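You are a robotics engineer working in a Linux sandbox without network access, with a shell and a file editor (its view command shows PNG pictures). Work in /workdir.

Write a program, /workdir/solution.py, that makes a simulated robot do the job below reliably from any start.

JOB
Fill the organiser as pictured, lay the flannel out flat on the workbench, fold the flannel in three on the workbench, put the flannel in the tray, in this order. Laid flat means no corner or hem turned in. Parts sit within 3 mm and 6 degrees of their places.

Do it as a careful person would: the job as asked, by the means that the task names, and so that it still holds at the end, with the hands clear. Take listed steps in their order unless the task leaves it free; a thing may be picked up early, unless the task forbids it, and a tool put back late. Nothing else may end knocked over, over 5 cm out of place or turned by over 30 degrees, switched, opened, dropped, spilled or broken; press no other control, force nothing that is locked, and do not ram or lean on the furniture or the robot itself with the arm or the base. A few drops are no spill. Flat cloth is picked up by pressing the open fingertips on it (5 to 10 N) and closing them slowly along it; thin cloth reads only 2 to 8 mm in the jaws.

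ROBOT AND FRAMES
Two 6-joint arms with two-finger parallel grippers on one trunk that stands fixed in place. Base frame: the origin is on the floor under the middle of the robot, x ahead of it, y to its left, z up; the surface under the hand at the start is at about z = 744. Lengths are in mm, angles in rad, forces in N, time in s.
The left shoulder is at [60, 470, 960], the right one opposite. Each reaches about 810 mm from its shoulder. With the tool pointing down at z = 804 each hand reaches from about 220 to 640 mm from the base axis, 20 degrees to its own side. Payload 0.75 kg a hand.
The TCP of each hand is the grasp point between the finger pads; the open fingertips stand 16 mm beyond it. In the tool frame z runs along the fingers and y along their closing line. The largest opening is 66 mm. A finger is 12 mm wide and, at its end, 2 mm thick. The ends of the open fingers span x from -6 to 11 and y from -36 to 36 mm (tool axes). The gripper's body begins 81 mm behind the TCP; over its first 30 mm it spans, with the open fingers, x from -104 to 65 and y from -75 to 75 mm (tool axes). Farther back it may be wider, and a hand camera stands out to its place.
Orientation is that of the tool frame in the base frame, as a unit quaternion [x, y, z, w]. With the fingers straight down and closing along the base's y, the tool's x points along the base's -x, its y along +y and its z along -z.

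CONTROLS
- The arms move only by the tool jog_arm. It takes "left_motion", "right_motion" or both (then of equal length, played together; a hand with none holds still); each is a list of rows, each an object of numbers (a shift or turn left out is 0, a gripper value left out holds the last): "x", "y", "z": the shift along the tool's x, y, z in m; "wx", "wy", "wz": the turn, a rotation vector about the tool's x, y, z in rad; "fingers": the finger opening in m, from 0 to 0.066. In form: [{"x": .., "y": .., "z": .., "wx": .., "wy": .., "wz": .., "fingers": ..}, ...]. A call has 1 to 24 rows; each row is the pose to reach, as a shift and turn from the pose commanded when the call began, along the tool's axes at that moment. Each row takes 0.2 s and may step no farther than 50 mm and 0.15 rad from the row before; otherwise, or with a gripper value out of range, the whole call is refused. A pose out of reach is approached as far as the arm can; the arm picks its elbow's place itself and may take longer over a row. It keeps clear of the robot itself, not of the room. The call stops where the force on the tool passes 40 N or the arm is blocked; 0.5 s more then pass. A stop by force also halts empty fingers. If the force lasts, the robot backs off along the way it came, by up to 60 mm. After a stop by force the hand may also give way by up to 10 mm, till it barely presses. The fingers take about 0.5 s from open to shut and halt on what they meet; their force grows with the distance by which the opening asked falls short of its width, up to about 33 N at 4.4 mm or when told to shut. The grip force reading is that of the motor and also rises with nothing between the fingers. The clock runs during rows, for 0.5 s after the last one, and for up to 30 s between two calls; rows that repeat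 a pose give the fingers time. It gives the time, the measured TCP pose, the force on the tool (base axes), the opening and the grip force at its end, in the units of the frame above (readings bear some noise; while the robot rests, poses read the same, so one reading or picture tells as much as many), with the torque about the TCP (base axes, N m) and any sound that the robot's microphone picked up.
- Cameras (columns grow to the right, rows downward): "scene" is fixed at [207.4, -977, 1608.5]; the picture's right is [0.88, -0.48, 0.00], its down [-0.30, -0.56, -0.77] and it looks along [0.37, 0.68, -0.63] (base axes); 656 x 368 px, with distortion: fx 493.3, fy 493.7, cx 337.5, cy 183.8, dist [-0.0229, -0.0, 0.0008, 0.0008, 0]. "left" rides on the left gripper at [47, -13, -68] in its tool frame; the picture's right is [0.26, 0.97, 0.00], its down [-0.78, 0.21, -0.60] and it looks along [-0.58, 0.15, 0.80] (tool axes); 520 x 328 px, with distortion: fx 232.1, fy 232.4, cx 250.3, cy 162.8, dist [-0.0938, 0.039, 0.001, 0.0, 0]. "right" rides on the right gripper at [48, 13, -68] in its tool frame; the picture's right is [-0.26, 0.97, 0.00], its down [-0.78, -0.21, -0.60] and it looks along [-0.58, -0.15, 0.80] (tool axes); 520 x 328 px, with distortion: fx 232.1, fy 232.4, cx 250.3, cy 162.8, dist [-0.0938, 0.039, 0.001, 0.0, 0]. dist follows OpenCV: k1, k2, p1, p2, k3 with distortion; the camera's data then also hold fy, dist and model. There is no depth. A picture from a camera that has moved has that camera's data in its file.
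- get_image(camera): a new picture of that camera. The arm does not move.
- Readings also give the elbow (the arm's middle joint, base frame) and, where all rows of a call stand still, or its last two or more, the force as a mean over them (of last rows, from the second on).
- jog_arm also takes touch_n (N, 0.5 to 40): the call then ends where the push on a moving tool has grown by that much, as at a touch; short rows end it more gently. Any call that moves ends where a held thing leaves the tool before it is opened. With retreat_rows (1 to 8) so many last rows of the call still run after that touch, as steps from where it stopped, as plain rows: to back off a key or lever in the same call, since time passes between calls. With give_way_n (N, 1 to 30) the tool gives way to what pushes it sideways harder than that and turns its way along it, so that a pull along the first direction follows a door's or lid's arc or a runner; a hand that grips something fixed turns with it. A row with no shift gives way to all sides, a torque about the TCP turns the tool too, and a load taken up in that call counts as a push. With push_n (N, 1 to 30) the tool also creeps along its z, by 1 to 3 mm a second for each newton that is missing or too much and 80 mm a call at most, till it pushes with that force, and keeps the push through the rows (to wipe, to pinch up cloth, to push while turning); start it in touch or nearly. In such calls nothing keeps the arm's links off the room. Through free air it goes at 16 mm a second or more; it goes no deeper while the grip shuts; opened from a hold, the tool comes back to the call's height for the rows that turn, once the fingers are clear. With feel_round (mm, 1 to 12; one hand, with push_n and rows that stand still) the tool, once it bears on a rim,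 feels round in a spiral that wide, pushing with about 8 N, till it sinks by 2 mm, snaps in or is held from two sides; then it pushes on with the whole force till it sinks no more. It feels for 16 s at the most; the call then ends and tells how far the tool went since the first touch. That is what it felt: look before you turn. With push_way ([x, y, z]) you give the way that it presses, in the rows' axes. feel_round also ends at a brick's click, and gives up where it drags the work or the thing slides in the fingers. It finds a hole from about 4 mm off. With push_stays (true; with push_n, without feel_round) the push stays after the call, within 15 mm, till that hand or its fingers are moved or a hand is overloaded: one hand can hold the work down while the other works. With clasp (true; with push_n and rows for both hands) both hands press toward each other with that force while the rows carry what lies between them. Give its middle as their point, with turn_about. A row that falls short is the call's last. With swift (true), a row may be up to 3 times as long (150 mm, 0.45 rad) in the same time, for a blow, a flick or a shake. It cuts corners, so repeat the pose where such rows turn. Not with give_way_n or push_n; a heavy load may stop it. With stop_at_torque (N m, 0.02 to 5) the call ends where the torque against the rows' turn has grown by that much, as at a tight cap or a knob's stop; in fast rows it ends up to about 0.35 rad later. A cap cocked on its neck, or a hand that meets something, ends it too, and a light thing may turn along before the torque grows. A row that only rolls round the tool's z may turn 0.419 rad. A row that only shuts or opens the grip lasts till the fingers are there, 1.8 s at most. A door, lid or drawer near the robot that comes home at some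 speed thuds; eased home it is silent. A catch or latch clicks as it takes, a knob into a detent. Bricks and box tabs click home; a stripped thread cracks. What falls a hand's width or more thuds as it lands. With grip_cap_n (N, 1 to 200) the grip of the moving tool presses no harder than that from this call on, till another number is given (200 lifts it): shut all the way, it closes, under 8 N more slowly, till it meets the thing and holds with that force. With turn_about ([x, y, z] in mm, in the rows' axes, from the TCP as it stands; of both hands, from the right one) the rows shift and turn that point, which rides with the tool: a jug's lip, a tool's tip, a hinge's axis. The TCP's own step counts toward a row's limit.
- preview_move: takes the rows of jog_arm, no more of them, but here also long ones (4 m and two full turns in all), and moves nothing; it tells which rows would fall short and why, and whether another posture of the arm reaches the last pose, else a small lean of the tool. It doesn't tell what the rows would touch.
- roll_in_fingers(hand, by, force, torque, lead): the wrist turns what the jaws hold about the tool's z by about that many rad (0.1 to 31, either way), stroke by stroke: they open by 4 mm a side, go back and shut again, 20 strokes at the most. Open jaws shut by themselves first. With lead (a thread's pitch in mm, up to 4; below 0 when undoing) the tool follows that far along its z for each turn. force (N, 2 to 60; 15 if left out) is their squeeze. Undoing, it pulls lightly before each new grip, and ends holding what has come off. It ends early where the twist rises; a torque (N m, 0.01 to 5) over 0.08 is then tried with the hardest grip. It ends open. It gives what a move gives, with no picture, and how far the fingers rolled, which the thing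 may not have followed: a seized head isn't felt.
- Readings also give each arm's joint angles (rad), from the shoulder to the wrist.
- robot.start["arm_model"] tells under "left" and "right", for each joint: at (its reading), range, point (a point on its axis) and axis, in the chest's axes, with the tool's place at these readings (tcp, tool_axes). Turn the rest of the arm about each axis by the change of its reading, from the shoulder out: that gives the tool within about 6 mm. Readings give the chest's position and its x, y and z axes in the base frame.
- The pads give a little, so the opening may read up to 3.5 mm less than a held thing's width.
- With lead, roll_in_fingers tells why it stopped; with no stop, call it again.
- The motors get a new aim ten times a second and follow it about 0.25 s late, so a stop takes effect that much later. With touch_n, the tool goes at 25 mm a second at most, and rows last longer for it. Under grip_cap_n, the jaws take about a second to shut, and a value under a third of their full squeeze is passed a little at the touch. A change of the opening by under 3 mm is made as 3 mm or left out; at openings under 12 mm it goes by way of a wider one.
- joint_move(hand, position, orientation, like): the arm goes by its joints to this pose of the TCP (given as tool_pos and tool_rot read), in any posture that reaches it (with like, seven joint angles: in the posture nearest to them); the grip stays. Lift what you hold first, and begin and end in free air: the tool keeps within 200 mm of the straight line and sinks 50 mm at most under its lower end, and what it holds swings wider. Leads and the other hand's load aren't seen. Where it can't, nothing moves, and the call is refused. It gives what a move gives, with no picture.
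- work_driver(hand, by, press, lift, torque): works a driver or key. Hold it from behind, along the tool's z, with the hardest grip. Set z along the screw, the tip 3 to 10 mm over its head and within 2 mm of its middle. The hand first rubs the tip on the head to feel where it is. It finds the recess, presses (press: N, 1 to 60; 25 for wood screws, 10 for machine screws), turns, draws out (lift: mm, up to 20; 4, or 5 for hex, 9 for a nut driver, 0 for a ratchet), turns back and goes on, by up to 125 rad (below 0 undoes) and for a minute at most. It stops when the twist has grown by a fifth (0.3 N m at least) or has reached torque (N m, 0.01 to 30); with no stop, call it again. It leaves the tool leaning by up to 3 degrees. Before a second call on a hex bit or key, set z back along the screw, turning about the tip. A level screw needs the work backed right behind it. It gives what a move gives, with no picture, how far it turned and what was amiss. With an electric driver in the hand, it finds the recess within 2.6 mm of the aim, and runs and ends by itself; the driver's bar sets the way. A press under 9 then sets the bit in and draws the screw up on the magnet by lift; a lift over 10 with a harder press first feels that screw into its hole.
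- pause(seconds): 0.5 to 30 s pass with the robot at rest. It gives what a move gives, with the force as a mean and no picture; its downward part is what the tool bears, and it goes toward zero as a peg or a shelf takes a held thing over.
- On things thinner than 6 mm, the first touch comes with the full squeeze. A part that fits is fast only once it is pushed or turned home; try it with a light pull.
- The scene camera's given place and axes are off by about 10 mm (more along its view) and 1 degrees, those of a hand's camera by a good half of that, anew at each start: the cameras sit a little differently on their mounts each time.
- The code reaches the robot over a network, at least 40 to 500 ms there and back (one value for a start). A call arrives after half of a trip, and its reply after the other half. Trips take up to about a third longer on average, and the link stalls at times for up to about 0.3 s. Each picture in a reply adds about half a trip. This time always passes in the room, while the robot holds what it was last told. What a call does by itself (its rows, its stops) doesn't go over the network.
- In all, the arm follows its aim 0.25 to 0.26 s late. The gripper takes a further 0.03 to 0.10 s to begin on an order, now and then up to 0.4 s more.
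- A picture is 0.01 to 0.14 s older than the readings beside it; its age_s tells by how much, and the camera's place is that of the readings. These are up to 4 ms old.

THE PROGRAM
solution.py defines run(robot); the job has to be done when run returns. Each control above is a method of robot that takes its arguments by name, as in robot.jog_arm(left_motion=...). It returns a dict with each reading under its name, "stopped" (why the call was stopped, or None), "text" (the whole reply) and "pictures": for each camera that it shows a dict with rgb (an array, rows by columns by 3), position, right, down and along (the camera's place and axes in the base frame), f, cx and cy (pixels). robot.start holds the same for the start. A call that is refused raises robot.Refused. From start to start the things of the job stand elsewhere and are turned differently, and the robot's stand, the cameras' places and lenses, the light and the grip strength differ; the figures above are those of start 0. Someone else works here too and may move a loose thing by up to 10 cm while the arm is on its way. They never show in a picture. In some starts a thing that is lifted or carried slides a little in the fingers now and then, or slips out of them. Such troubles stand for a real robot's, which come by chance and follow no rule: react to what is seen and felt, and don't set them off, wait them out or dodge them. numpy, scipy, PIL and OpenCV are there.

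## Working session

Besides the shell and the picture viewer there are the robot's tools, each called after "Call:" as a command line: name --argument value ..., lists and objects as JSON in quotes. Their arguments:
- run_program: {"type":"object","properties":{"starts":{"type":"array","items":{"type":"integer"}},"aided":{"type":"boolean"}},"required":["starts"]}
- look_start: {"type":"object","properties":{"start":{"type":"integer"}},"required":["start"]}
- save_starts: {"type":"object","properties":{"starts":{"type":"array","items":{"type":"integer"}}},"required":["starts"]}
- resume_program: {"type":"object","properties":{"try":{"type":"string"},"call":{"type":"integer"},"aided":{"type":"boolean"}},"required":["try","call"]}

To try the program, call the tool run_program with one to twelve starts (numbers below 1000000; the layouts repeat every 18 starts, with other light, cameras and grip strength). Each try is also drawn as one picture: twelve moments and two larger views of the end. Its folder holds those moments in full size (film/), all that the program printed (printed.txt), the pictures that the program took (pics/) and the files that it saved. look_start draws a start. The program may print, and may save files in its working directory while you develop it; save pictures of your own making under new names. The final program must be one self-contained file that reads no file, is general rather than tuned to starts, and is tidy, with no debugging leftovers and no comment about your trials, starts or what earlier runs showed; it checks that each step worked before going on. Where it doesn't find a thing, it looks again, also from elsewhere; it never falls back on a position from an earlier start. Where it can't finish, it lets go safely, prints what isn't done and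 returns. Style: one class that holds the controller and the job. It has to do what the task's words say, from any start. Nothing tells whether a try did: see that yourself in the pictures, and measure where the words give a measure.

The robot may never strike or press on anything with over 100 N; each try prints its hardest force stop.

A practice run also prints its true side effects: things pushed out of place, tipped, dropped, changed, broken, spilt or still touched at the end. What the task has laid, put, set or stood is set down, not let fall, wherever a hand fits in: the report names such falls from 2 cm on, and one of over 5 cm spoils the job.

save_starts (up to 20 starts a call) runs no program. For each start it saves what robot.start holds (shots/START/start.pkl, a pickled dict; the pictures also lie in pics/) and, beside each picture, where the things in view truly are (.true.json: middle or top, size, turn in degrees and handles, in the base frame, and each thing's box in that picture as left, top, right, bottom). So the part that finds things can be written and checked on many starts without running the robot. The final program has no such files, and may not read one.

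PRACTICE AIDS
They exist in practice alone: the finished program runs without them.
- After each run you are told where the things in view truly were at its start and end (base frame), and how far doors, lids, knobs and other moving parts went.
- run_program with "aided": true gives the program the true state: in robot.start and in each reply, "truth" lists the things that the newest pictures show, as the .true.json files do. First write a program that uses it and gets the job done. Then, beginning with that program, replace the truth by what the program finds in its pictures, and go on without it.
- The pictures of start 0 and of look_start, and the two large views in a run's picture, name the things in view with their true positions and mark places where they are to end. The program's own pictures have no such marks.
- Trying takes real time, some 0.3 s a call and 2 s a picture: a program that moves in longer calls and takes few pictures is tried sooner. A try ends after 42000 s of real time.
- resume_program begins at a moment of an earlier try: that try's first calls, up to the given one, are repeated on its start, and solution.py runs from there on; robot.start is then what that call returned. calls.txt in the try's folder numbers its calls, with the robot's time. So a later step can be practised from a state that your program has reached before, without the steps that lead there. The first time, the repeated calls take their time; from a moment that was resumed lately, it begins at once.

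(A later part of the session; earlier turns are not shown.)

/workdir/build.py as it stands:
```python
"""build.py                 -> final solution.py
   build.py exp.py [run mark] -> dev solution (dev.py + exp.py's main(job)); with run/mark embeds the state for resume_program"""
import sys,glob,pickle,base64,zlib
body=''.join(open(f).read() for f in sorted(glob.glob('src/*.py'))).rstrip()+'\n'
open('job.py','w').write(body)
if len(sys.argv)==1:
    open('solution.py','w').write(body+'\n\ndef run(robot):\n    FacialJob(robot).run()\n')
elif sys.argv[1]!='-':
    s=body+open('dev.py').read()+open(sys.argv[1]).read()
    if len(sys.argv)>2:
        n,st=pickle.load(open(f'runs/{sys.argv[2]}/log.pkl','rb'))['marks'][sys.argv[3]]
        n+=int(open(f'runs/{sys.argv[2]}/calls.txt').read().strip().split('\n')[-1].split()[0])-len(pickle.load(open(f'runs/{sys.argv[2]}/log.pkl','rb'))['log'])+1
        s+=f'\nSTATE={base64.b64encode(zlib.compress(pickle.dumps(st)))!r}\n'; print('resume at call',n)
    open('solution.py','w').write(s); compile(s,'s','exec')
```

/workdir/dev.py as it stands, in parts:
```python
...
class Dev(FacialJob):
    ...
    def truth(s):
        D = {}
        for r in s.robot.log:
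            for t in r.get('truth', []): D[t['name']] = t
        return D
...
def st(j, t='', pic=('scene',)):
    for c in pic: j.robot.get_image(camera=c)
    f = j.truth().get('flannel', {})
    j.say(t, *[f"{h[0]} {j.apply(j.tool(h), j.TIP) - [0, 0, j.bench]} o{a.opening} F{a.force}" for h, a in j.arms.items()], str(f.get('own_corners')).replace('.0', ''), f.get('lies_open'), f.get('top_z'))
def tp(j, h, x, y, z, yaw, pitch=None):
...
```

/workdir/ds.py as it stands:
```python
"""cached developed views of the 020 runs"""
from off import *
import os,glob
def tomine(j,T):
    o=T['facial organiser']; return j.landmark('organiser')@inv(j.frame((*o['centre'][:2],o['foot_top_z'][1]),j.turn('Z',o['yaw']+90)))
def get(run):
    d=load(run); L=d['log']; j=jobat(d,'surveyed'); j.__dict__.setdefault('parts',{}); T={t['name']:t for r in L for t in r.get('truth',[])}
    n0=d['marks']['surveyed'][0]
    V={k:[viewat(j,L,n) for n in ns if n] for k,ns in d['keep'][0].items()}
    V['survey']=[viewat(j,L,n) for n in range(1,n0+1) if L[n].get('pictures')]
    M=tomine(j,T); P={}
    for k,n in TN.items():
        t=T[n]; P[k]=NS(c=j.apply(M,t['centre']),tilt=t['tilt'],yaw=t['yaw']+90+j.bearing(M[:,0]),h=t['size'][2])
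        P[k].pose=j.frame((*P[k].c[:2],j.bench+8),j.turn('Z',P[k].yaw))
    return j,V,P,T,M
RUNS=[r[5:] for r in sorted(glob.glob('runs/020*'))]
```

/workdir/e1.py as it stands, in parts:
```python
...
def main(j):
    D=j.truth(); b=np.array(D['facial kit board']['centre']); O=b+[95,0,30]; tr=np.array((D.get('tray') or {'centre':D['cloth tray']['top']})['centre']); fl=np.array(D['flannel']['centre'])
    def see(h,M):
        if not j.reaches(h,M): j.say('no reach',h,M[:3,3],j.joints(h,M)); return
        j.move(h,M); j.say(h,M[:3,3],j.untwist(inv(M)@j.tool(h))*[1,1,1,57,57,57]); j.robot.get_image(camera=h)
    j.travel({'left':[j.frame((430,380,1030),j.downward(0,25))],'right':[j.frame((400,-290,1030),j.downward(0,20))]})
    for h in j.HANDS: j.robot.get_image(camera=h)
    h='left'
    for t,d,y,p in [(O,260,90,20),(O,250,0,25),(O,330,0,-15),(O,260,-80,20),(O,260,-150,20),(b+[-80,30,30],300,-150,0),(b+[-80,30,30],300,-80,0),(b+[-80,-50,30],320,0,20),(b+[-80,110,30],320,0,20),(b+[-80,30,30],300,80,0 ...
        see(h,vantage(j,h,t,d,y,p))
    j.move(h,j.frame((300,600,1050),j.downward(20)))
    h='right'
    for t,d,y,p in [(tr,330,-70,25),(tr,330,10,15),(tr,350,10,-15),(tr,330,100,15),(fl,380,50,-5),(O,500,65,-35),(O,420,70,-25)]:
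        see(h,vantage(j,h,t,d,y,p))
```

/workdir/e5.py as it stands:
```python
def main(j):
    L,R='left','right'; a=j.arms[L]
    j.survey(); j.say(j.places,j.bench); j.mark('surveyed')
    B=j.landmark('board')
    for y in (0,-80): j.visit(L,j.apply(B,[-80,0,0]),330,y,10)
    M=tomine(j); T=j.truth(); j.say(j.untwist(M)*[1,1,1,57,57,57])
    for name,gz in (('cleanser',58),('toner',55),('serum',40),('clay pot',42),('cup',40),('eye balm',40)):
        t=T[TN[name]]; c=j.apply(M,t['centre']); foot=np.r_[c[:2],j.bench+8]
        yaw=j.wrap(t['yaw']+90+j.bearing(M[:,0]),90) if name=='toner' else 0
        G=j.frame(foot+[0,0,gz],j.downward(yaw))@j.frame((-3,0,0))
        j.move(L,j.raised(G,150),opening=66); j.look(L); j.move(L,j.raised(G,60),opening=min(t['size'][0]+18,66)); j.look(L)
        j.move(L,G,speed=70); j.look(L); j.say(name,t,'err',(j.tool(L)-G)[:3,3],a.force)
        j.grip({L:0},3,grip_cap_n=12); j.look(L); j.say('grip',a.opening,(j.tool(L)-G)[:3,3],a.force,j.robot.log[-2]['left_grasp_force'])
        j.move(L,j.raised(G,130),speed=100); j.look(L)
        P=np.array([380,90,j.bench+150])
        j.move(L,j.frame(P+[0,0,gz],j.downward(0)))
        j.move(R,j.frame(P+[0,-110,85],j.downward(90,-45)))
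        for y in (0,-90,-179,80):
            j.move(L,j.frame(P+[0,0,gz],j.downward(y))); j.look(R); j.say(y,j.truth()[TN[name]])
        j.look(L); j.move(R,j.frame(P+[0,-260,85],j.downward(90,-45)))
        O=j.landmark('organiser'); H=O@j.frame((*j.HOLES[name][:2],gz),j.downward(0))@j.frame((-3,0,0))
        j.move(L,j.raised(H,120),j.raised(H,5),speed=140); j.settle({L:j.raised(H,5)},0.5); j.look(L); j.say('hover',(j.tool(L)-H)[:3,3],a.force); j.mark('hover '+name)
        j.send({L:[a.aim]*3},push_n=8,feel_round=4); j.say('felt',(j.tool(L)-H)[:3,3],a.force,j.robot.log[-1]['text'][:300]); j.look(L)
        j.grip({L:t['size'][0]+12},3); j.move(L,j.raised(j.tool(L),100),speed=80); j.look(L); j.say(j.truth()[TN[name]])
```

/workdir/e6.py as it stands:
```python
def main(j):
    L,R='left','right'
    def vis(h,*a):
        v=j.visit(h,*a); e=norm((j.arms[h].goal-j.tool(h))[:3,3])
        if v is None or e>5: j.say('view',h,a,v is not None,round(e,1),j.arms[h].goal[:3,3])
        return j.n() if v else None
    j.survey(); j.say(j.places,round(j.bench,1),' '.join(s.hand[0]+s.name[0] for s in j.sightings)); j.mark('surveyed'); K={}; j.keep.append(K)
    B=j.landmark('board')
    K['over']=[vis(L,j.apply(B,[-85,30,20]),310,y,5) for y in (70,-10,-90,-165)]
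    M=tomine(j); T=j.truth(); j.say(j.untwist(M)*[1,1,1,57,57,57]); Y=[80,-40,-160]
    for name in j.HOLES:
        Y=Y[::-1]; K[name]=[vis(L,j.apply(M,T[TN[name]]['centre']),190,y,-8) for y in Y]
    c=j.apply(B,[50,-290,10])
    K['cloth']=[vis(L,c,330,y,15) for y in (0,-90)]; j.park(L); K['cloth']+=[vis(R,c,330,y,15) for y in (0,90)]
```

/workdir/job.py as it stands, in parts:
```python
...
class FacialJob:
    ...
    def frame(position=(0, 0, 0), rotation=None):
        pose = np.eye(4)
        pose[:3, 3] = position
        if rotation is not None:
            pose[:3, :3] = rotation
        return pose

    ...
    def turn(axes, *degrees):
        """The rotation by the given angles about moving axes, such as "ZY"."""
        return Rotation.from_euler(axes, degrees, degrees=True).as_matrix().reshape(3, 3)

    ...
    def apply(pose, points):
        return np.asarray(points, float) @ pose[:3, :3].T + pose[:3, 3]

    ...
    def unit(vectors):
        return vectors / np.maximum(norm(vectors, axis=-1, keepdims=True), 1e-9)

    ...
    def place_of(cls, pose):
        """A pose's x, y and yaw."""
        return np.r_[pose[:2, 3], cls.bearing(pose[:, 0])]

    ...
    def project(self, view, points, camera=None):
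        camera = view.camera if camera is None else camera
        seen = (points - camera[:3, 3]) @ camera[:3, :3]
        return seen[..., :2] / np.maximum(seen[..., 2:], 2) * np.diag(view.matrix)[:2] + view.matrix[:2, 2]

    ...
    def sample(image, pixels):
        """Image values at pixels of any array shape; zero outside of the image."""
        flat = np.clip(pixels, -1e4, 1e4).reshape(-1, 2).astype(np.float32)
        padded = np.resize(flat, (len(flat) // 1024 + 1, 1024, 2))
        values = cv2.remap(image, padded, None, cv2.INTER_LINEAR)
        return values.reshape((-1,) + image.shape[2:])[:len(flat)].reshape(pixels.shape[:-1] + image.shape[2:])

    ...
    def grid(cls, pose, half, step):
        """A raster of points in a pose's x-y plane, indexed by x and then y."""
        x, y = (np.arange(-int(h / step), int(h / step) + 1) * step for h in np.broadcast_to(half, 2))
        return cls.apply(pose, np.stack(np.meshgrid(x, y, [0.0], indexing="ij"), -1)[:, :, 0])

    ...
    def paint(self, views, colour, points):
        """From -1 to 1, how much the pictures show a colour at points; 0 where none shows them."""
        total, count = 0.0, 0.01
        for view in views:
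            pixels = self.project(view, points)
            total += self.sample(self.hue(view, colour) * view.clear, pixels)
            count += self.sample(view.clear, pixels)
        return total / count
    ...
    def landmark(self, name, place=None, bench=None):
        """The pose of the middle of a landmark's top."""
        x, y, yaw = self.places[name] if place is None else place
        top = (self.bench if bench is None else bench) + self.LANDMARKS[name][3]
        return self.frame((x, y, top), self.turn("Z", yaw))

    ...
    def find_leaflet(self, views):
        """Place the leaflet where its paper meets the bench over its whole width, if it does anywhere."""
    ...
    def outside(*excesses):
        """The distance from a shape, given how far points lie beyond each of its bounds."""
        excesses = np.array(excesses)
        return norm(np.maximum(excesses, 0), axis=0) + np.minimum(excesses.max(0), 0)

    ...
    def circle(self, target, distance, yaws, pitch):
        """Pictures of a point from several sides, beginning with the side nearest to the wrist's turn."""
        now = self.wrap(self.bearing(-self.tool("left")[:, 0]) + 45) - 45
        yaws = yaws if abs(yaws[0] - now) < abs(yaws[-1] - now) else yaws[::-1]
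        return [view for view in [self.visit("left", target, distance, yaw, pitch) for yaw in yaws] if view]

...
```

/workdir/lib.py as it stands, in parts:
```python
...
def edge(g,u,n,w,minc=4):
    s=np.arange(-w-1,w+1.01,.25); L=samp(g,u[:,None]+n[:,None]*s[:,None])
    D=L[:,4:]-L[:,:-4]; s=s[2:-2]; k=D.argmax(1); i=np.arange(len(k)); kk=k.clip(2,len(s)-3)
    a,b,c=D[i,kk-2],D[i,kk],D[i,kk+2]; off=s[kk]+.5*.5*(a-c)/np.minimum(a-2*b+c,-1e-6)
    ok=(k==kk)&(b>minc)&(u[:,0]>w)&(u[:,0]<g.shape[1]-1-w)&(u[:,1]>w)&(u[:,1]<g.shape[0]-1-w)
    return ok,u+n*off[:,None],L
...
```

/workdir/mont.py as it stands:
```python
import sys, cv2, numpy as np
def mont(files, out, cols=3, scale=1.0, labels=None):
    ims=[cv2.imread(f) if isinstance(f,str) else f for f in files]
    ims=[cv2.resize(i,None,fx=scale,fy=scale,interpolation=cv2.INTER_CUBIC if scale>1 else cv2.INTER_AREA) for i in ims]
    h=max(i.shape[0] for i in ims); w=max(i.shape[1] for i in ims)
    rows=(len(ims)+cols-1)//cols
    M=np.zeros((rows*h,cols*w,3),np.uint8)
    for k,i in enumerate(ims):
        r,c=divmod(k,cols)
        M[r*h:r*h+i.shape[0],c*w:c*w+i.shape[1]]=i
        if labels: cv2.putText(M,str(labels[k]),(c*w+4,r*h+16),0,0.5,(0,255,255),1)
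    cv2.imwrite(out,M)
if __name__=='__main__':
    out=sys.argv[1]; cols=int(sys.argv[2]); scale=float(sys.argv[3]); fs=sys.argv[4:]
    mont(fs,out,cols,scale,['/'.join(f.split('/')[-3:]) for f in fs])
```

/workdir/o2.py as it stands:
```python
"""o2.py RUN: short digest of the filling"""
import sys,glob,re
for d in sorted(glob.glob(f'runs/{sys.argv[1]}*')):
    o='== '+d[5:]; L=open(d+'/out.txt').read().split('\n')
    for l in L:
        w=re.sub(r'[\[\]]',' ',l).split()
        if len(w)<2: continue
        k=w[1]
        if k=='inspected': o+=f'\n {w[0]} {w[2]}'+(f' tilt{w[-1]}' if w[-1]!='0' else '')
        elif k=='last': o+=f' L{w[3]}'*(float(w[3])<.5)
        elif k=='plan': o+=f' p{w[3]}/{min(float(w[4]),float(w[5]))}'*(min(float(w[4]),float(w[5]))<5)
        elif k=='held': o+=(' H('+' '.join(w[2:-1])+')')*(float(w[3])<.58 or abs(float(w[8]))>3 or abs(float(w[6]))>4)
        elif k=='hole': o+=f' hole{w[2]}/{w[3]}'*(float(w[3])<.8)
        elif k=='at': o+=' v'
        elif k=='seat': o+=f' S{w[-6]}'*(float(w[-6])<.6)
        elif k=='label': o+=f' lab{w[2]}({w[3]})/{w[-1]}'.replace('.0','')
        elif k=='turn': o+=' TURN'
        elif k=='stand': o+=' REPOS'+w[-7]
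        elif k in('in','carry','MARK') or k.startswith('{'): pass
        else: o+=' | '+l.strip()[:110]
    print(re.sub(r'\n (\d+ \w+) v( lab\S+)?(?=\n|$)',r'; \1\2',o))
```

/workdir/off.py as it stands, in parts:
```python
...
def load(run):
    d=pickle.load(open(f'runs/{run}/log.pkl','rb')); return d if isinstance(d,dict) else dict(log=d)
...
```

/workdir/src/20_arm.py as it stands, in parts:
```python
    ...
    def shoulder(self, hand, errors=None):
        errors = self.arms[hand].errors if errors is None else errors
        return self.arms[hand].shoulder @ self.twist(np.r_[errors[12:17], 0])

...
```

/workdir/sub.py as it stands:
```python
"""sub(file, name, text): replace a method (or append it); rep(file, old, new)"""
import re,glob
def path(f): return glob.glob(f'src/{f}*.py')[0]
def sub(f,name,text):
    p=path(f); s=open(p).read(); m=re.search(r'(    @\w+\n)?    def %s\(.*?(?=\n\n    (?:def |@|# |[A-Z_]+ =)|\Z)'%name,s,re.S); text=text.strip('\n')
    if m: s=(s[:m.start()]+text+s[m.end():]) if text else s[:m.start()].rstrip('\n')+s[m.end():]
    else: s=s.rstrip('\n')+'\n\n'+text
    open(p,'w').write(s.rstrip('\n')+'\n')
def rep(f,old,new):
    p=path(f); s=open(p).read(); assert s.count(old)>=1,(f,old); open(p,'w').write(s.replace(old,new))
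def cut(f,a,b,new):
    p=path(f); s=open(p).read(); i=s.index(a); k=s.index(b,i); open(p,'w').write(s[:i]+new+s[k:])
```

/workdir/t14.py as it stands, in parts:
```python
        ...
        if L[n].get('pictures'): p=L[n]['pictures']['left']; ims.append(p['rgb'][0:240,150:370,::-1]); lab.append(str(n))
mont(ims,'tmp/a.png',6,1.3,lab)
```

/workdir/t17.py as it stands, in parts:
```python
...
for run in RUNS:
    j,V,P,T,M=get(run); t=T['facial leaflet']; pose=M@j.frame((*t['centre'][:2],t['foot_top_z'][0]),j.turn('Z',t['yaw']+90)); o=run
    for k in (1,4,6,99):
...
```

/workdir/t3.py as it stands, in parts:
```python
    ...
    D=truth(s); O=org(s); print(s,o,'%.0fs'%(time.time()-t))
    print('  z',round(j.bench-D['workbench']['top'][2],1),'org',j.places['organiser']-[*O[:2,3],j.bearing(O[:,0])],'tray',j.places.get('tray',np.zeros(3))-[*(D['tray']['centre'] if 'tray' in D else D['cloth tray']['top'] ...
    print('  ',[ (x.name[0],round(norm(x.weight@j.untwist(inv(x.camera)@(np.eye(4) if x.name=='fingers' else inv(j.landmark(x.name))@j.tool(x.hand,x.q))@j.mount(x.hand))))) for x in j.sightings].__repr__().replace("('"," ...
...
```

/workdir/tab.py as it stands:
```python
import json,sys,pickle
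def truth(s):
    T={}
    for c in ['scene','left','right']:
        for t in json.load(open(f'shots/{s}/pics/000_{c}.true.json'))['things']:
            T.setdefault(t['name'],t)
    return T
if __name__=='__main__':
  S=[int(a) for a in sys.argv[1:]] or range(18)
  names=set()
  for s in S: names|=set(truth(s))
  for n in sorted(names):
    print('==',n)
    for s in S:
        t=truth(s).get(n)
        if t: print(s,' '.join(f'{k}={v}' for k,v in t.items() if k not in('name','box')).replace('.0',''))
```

```bash
cd /workdir
cat > t18.py <<'E'
from ds import *
ims=[]
for run in RUNS:
    j,V,P,T,M=get(run); j.find_leaflet(V['survey'][:6]); vs=V['cloth']+V['survey']
    pts=j.grid(j.frame((480,50,j.bench+3),j.turn('Z',180)),(330,520),2.2)
    tot=0;cnt=1e-3
    for v in vs:
        px=j.project(v,pts); w=j.sample(v.clear,px)*(-j.unit(pts-v.camera[:3,3])[...,2])**16; tot=tot+j.sample(v.rgb,px)*w[...,None]; cnt=cnt+w[...,None]*1.0
    im=(tot/(cnt-1e-3+1e-12))[...,::-1].clip(0,255).astype(np.uint8).copy()
    def px(p): return (int((pts[0,0,1]-p[1])/2.2),int((pts[0,0,0]-p[0])/2.2))
    for k,c in enumerate(j.apply(M,T['flannel']['own_corners'])): cv2.circle(im,px(c),3,(0,255,0),1); cv2.putText(im,str(k),px(c),0,.4,(0,255,255))
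    for h in j.HANDS:
        for r in (590,730): cv2.circle(im,px(j.arms[h].shoulder[:3,3]),int(r/2.2),(0,0,255) if h=='left' else (255,0,0),1)
    ims.append(im)
mont(ims,'tmp/a.png',4,1,[int(r.split('start')[1])%18 for r in RUNS])
E
python3 t18.py; cat e6.py | tail -8
```

```text
    j.survey(); j.say(j.places,round(j.bench,1),' '.join(s.hand[0]+s.name[0] for s in j.sightings)); j.mark('surveyed'); K={}; j.keep.append(K)
    B=j.landmark('board')
    K['over']=[vis(L,j.apply(B,[-85,30,20]),310,y,5) for y in (70,-10,-90,-165)]
    M=tomine(j); T=j.truth(); j.say(j.untwist(M)*[1,1,1,57,57,57]); Y=[80,-40,-160]
    for name in j.HOLES:
        Y=Y[::-1]; K[name]=[vis(L,j.apply(M,T[TN[name]]['centre']),190,y,-8) for y in Y]
    c=j.apply(B,[50,-290,10])
    K['cloth']=[vis(L,c,330,y,15) for y in (0,-90)]; j.park(L); K['cloth']+=[vis(R,c,330,y,15) for y in (0,90)]
```

View /workdir/tmp/a.png

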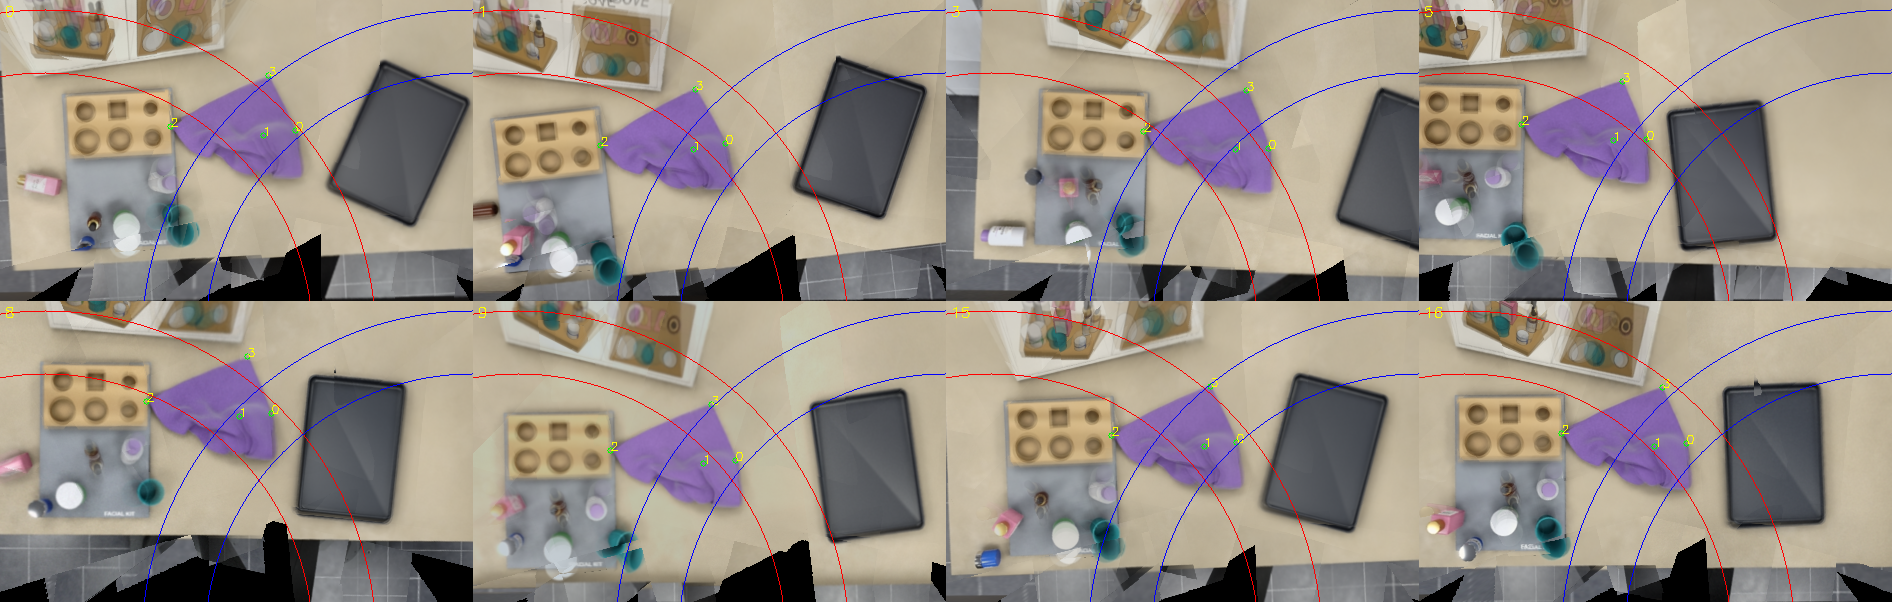

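View /workdir/runs/018_start0/film.png

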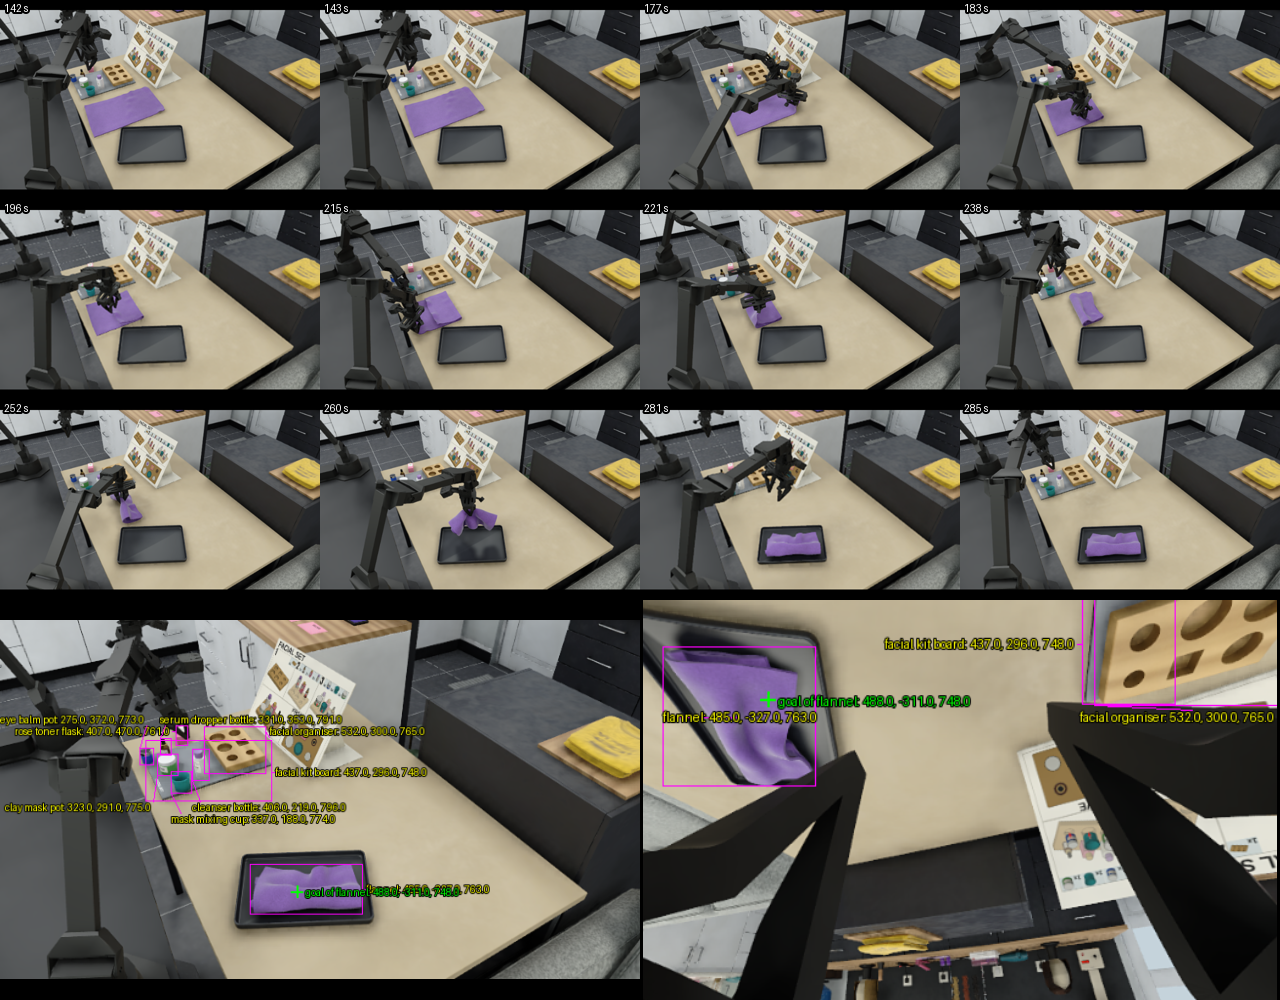

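```bash
cd /workdir && python3 - <<'E'
from off import *
d=load('023_start36'); L=d['log']
for n in range(120,125):
    r=L[n]; print(n,r['call'][0],r.get('left_tool_pos'),r.get('left_opening'),r.get('left_grasp_force'),r['text'][:230].split('time_s')[0].replace('\n',' '))
d=load('018_start0'); L=d['log']
print([t for r in L for t in r.get('truth',[]) if t['name']=='flannel'][-1])
j=FacialJob
for s in range(18):
    T=truth(s); best=(-1e9,)
    def dist(n,P):
        t=T[n]; c=t.get('centre',t.get('top')); q=j.apply(inv(j.frame((*c[:2],0),j.turn('Z',t['yaw']))),P)
        return j.outside(np.abs(q[...,0])-t['size'][0]/2,np.abs(q[...,1])-t['size'][1]/2)
    for yaw in range(-30,31,2):
        P=j.grid(j.frame((450,50,0),j.turn('Z',yaw)),(400,400),5)
        D=np.min([dist(n,P) for n in('tray','facial kit board','facial leaflet') if n in T]+[-dist('workbench',P)],0).astype(np.float32)
        C=cv2.erode(D,np.ones((79,49),np.uint8),borderValue=-99); R=j.turn('Z',yaw)
        far=np.max([norm((P+R@[173,sd*97,0]-[60,sd*470,0]),axis=-1) for sd in(1,-1)],0)
        S=np.minimum(C,22)*8-far; k=np.unravel_index(S.argmax(),S.shape)
        if S[k]>best[0]: best=(round(S[k]),P[k][:2].round(),yaw,round(float(C[k])),round(far[k]))
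    print(s,*best[1:],'leaflet' if 'facial leaflet' in T else '',end='; ')
E
```

```text
120 jog_arm [333.9, 353.3, 792.2] 36.8 0.0 
121 jog_arm [333.8, 353.6, 791.5] 25.6 20.7 
122 jog_arm [334.3, 352.8, 842.9] 0.0 3.3 
123 jog_arm [334.3, 352.8, 842.9] 36.8 0.1 
124 jog_arm [336.8, 352.7, 895.9] 36.8 0.0 
{'name': 'flannel', 'centre': [485.0, -327.0, 763.0], 'corners': [[359.0, -329.0, 764.0], [572.0, -425.0, 764.0], [614.0, -308.0, 764.0], [433.0, -210.0, 751.0]], 'top_z': 793.0, 'own_corners': [[614.0, -308.0, 764.0], [433.0, -210.0, 751.0], [361.0, -304.0, 769.0], [574.0, -376.0, 773.0]], 'lies_open': 0.3}
0 [462.  -5.] 2 22 689 ; 1 [464.  14.] -2 22 689 ; 2 [465. -24.] 4 22 689 ; 3 [445. -10.] 0 22 677 ; 4 [469.  66.] -12 23 690 ; 5 [464. 179.] -4 23 785 ; 6 [549.  63.] -10 20 761 ; 7 [464.  38.] -6 24 689 ; 8 [525.  47.] -6 24 745 ; 9 [465.   0.] 0 22 688 ; 10 [421.  71.] -2 23 688 ; 11 [485.  68.] -12 22 704 leaflet; 12 [479.  64.] -12 22 700 ; 13 [485. -18.] 4 24 707 ; 14 [474.   9.] -2 25 696 ; 15 [463.  24.] -4 24 687 ; 16 [431.  14.] 2 0 674 leaflet; 17 [443.  31.] -6 25 671 ; 
```

```bash
cd /workdir && cat > t19.py <<'E'
from off import *
import glob,os
j=FacialJob
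if not os.path.exists('tmp/lay.pkl'):
    A={s:truth(s) for s in range(18)}
    for f in sorted(glob.glob('runs/0[02][0-9]_*/log.pkl')):
        s=int(f.split('start')[1].split('/')[0])%18
        if 'facial leaflet' in A[s]: continue
        for r in load(f.split('/')[1])['log']:
            for t in (r.get('truth',[]) if isinstance(r,dict) else []): A[s].setdefault(t['name'],t)
    pickle.dump(A,open('tmp/lay.pkl','wb'))
A=pickle.load(open('tmp/lay.pkl','rb')); ims=[]; lab=[]
for s in range(18):
    T=A[s]; best=(-1e9,); im=np.full((220,330,3),255,np.uint8)
    def px(P): P=np.array(P); return np.round(np.stack([(500-P[...,1])/3,(820-P[...,0])/3],-1)).astype(np.int32)
    def box(F,h,c): cv2.polylines(im,[px(j.apply(F,np.array([(1,1,0),(1,-1,0),(-1,-1,0),(-1,1,0)])*[h[0]/2,h[1]/2,0]))],True,c)
    def dist(n,P):
        t=T[n]; c=t.get('centre',t.get('top')); F=j.frame((*c[:2],0),j.turn('Z',t['yaw'])); q=j.apply(inv(F),P); box(F,t['size'],(0,0,0))
        return j.outside(np.abs(q[...,0])-t['size'][0]/2,np.abs(q[...,1])-t['size'][1]/2)
    for yaw in range(-40,41,2):
        P=j.grid(j.frame((450,50,0),j.turn('Z',yaw)),(400,400),5)
        D=np.min([dist(n,P) for n in('tray','facial kit board','facial leaflet') if n in T]+[-dist('workbench',P)],0).astype(np.float32)
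        C=cv2.erode(D,np.ones((79,49),np.uint8),borderValue=-99); R=j.turn('Z',yaw)
        far=np.max([norm((P+R@[173,sd*97,0]-[60,sd*470,0]),axis=-1) for sd in(1,-1)],0)
        S=np.minimum(C,12)*8+np.minimum(C,25)*2-far; k=np.unravel_index(S.argmax(),S.shape)
        if S[k]>best[0]: best=(round(S[k]),P[k],yaw,round(float(C[k])),round(far[k]))
    box(j.frame(best[1],j.turn('Z',best[2])),(390,245),(200,0,150))
    for y in(470,-470): cv2.circle(im,tuple(px((60,y))),730//3,(0,160,0))
    cv2.putText(im,f'{s}: yaw {best[2]} c{best[3]} r{best[4]}',(100,14),0,.45,(0,0,255)); ims.append(im)
mont(ims,'tmp/a.png',6,1)
E
python3 t19.py
```

```text
(no output)
```

View /workdir/tmp/a.png

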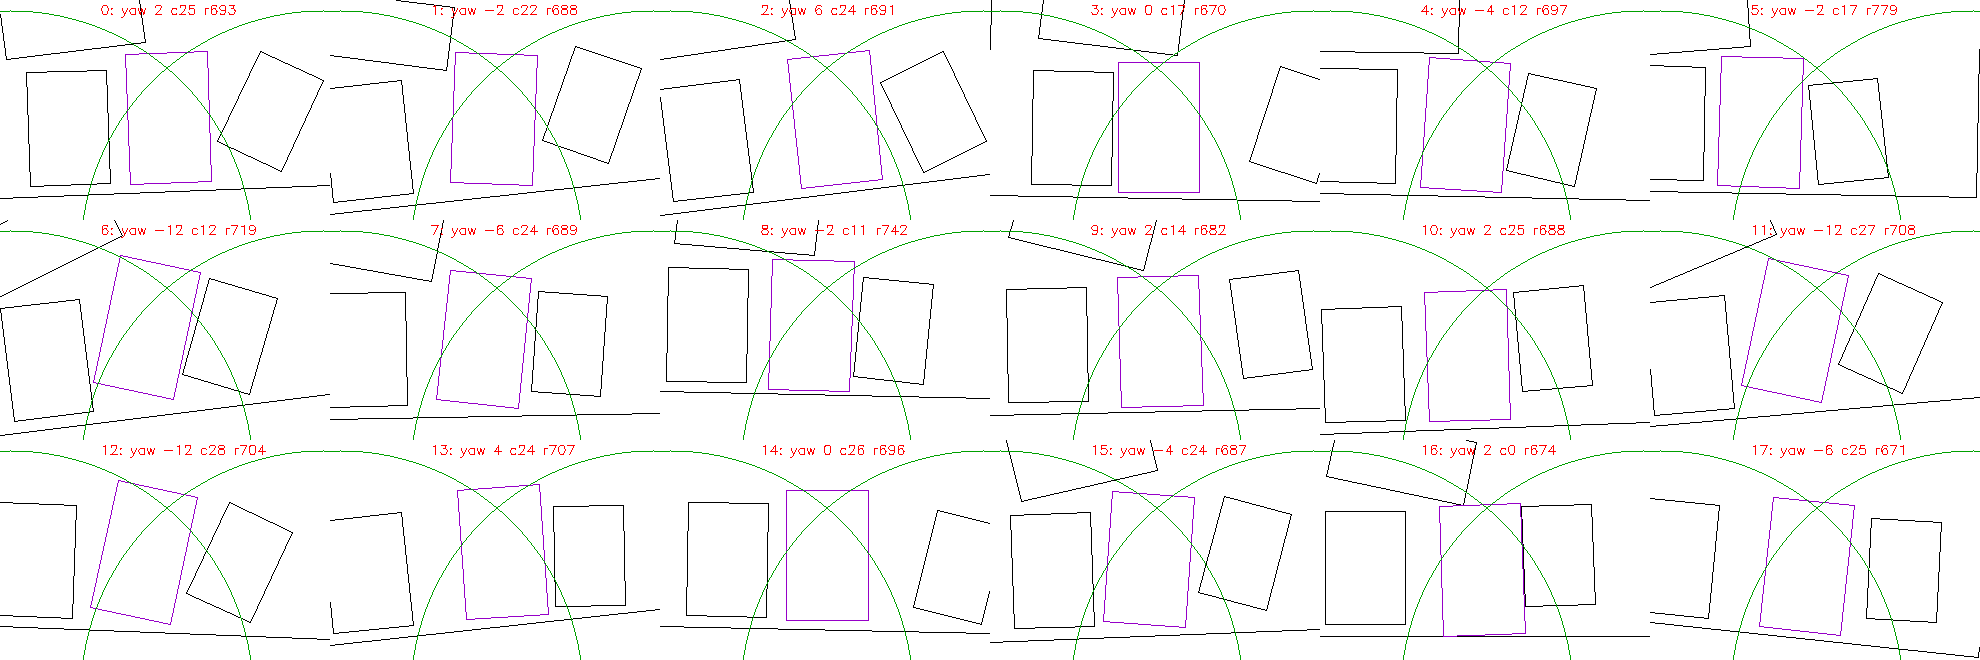

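```bash
cd /workdir && python3 - <<'E'
from sub import *
sub('40','find_leaflet','''
    def find_border(self, views, colour, near, length):
        """The pose of the straight border near a pose at which a colour begins, going along x; None if there is none."""
        step, best, border = 3, 0.2, None
        for yaw in np.arange(-36, 37, 1.5):
            pose = near @ self.frame(rotation=self.turn("Z", yaw))
            points = self.grid(pose, (170, 540), step)
            painted = self.paint(views, colour, points)
            before = -painted if colour == "bench" else self.paint(views, "bench", points)
            begins = np.minimum(np.roll(painted, -2, 0), np.roll(before, 2, 0)).clip(-0.1, 1)[2:-2]
            scores = cv2.GaussianBlur(cv2.blur(begins, (int(length / step), 1), borderType=cv2.BORDER_CONSTANT), (9, 5), 0)
            if scores.max() > best:
                best, border = scores.max(), self.frame(points[2:-2].reshape(-1, 3)[scores.argmax()], pose[:3, :3])
        return border

    def find_leaflet(self, views):
        """Place the leaflet where its paper meets the bench, if it does anywhere behind the organiser."""
        half_x, half_y = self.LANDMARKS["leaflet"][:2]
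        foot = self.find_border(views, "paper", self.landmark("organiser") @ self.frame((150, 0, -31)), 2 * half_y)
        if foot is not None:
            self.places["leaflet"] = self.place_of(foot @ self.frame((half_x, 0, 0)))
''')
E
mv src/70_cloth.py tmp/70_old.py
cat > src/70_seecloth.py <<'E'

    # ------------------------------------------------------------------ seeing the flannel

    LENGTH, WIDTH, THICKNESS = 390.0, 245.0, 3.0
    CELL = 2.0

    def on_bench(self, x, y, yaw=0.0):
        return self.frame((x, y, self.bench), self.turn("Z", yaw))

    def map_cloth(self, views):
        """The flannel as pictures show it from above; None if they show too little of it."""
        points = self.grid(self.frame((480, 0, self.bench + self.THICKNESS)), (400, 660), self.CELL)
        painted = self.paint(views, "flannel", points)
        mask = cv2.morphologyEx((painted > 0).astype(np.uint8), cv2.MORPH_CLOSE, np.ones((3, 3), np.uint8))
        contour = max(cv2.findContours(mask, cv2.RETR_EXTERNAL, cv2.CHAIN_APPROX_NONE)[0], key=cv2.contourArea, default=None)
        if contour is None or cv2.contourArea(contour) < 1000:
            return None
        mask = cv2.drawContours(np.zeros_like(mask), [contour], 0, 1, -1)
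        return SimpleNamespace(
            views=views, points=points[mask > 0], outline=points[contour[:, 0, 1], contour[:, 0, 0]],
            depths=cv2.distanceTransform(mask, cv2.DIST_L2, 5)[mask > 0] * self.CELL,
            unseen=points[(cv2.dilate(mask, np.ones((9, 9), np.uint8)) > 0) & (painted == 0)],
            share=mask.sum() * self.CELL ** 2 / (self.LENGTH * self.WIDTH))

    def roughness(self, cloth, points):
        """How much the shading changes at points of the flannel; it is small where one layer lies flat."""
        total, count = 0.0, 1e-3
        for view in cloth.views:
            shade = np.log(cv2.GaussianBlur(view.grey, (0, 0), 1.0) + 10)
            pixels = self.project(view, points[:, None] + [(3, 0, 0), (-3, 0, 0), (0, 3, 0), (0, -3, 0)])
            clear = self.sample(cv2.erode(view.clear, np.ones((7, 7))), pixels).min(1)
            total, count = total + clear * np.ptp(self.sample(shade, pixels), axis=1), count + clear
        return 100 * total / count

    def cloth_corners(self, cloth):
        """The outline's sharp corners in turn, each with its place, the two ways its edges go and its roughness."""
        outline, corners = cloth.outline, []
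        arms = [self.unit(np.roll(outline, shift, 0) - outline) for shift in (14, -14)]
        sharpness = np.where(np.cross(*arms)[:, 2] < 0, (arms[0] * arms[1]).sum(1), -1)
        while sharpness.max() > -0.5:
            at = sharpness.argmax()
            sharpness[(at + np.arange(-14, 15)) % len(outline)] = -1
            edges = [outline[(at + way * np.arange(4, 20)) % len(outline)] for way in (-1, 1)]
            ways = [self.unit(edge[8:].mean(0) - edge[:8].mean(0)) for edge in edges]
            shares = np.linalg.lstsq(np.c_[ways[0], -ways[1]], edges[1].mean(0) - edges[0].mean(0), rcond=None)[0]
            place = outline[at] + (edges[0].mean(0) + shares[0] * ways[0] - outline[at]).clip(-5, 5)
            close = (norm(cloth.points - place, axis=1) < 70) & (cloth.depths > 9)
            rough = np.percentile(np.r_[self.roughness(cloth, cloth.points[close]), 99], 85)
            corners.append(SimpleNamespace(at=at, place=place, ways=ways, rough=rough))
        return sorted(corners, key=lambda corner: corner.at)
E
python3 build.py - && cat > t17.py <<'E'
from ds import *
ims=[]
for run in RUNS:
    j,V,P,T,M=get(run); t=T['facial leaflet']; pose=M@j.frame((*t['centre'][:2],t['foot_top_z'][0]),j.turn('Z',t['yaw']+90)); o=run
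    for k in (1,6):
        j.places.pop('leaflet',0); t0=time.time(); j.find_leaflet(V['survey'][:k]); o+=' '+str(j.places.get('leaflet',0)-j.place_of(pose))
    t=T['workbench']; E=M@j.frame(t.get('top',t.get('centre')),j.turn('Z',t['yaw']+90))@j.frame((-t['size'][1]/2,0,0))
    for vs in (V['cloth'],V['cloth']+V['survey']):
        F=j.find_border(vs,'bench',j.on_bench(230,50),700); o+=' edge '+str(F is not None and j.place_of(inv(E)@F))
    c=j.map_cloth(V['cloth']); K=j.cloth_corners(c); C=j.apply(M,T['flannel']['own_corners'])
    print(o,round(c.share,2),len(c.unseen),*[f'({norm((k.place-C)[:,:2],axis=1).min():.0f} a{np.degrees(np.arccos(k.ways[0]@k.ways[1])):.0f} r{k.rough:.1f})' for k in K])
    im=np.zeros((160,180),np.uint8); q=np.round((c.points.mean(0)-c.points)[:,:2]/2+[80,90]).astype(int); im[q[:,0],q[:,1]]=(j.roughness(c,c.points)*12+30).clip(0,255); ims.append(cv2.cvtColor(im,8))
mont(ims,'tmp/a.png',8,1.3)
E
python3 t17.py
```

```text
020_start18 [ 0.1  7.6 -0.5] [ 1.3 -1.3 -0.5] edge [ -9.8 -43.5   1.2] edge [ -9.3 244.3  -0.3] 0.42 27 (102 a85 r14.9) (3 a94 r1.4) (16 a66 r4.0)
020_start19 [ 3.6 15.1 -0.5] [ 1.8  0.2 -0.5] edge [  -2.1 -172.9    1.1] edge [  -7.2 -166.6   -0.4] 0.43 9 (94 a87 r10.2) (0 a95 r1.9) (18 a57 r5.5)
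020_start21 [ 1.5  9.8 -0. ] [ 0.3  0.9 -0. ] edge [ -3.8 252.5   0.5] edge [ -4.8 198.7  -1. ] 0.43 22 (94 a87 r19.3) (4 a94 r1.5) (15 a64 r2.5)
020_start23 [0.9 1.1 1. ] [0.9 1.1 1. ] edge [   0.3 -203.6   -0.4] edge [  -9.1 -254.5   -0.4] 0.43 1 (95 a81 r11.5) (3 a91 r1.7) (23 a60 r4.7)
020_start26 [ 1.2  7.2 -0.5] [ 0.4 -1.8 -0.5] edge False edge [ -12.8 -121.4   -1.2] 0.42 15 (99 a86 r10.8) (2 a96 r1.6) (20 a64 r4.4)
020_start27 [ 5.1 12.9 -0. ] [ 2.2  1.3 -0. ] edge False edge [ -12.1 -120.6   -1. ] 0.43 6 (99 a86 r7.1) (1 a92 r1.4) (15 a68 r3.2)
020_start33 [-0.6  6.5 -0.5] [ 1.5 -2.3 -0.5] edge [  -4.5 -199.2    0.5] edge [ -8.1 206.   -1. ] 0.43 38 (95 a86 r14.7) (2 a94 r1.4) (16 a68 r3.5)
020_start34 [ 4.  10.4  0. ] [2.2 1.6 0. ] edge [  -3.9 -202.8    1. ] edge [ -7.  130.4  -0.5] 0.42 5 (99 a84 r12.2) (0 a97 r2.0) (18 a62 r3.7)
```

View /workdir/tmp/a.png

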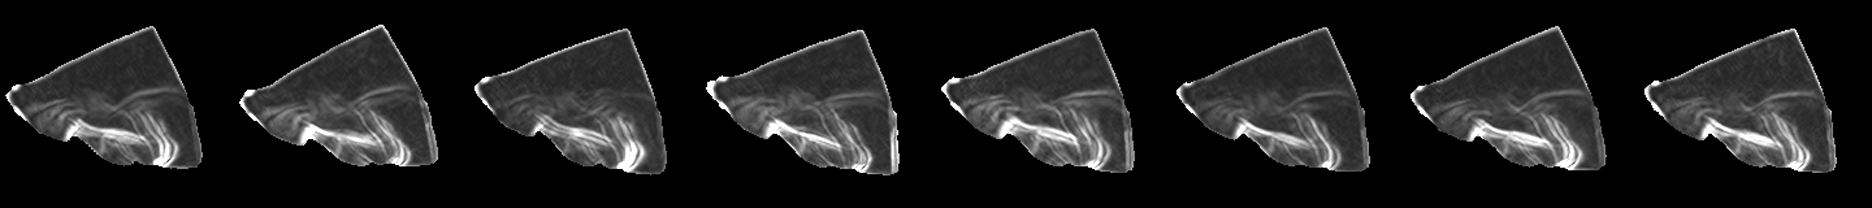

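```bash
cd /workdir && cat > t20.py <<'E'
from ds import *
for run in RUNS:
    j,V,P,T,M=get(run); c=j.map_cloth(V['cloth']); C=j.apply(M,T['flannel']['own_corners']); o=run
    for pts in (c.points[c.depths>12],c.points[c.points[:,1]>C[2,1]+6]):
        R=[]
        for v in V['cloth']:
            px=j.project(v,pts); ok=j.sample(v.clear,px)>.99; r,b,g=[j.sample(i,px)[ok] for i in (v.red,v.blue,v.grey)]
            R+=list(np.c_[np.degrees(np.arctan2(b,r)),np.hypot(r,b),g])
        o+=' | '+' '.join(str(np.round(p).astype(int)) for p in np.percentile(R,[1,50,99],axis=0).T)
    print(o,[v.camera[:3,3].round() for v in V['cloth']][1::2])
E
python3 t20.py
```

```text
020_start18 | [61 62 65] [24 52 62] [ 99 138 157] | [64 66 75] [16 27 34] [111 128 139] [array([ 416.,  117., 1065.]), array([ 410., -102., 1057.])]
020_start19 | [61 63 67] [27 57 72] [ 97 136 162] | [66 70 86] [12 28 36] [ 84 125 147] [array([ 443.,  166., 1088.]), array([ 369.,  -44., 1036.])]
020_start21 | [61 63 68] [27 55 66] [ 95 138 160] | [67 69 72] [22 26 33] [117 125 135] [array([ 389.,   84., 1044.]), array([ 414., -128., 1064.])]
020_start23 | [61 64 68] [26 55 70] [102 136 160] | [51 67 74] [20 27 32] [ 58 104 140] [array([ 453.,  223., 1075.]), array([ 378.,   -8., 1009.])]
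020_start26 | [62 64 70] [25 55 73] [ 90 134 162] | [68 70 75] [21 27 31] [105 130 148] [array([ 451.,  164., 1063.]), array([ 414.,  -81., 1028.])]
020_start27 | [61 62 65] [25 51 59] [110 144 163] | [64 65 69] [21 25 29] [118 128 135] [array([ 412.,  145., 1071.]), array([ 350.,  -53., 1029.])]
020_start33 | [62 63 66] [26 53 67] [ 92 138 157] | [65 69 83] [15 27 33] [107 119 128] [array([ 440.,  118., 1049.]), array([ 397.,  -98., 1046.])]
020_start34 | [62 64 69] [27 57 72] [ 94 136 159] | [69 73 85] [15 28 33] [ 98 123 139] [array([ 431.,  151., 1077.]), array([ 384.,  -60., 1042.])]
```

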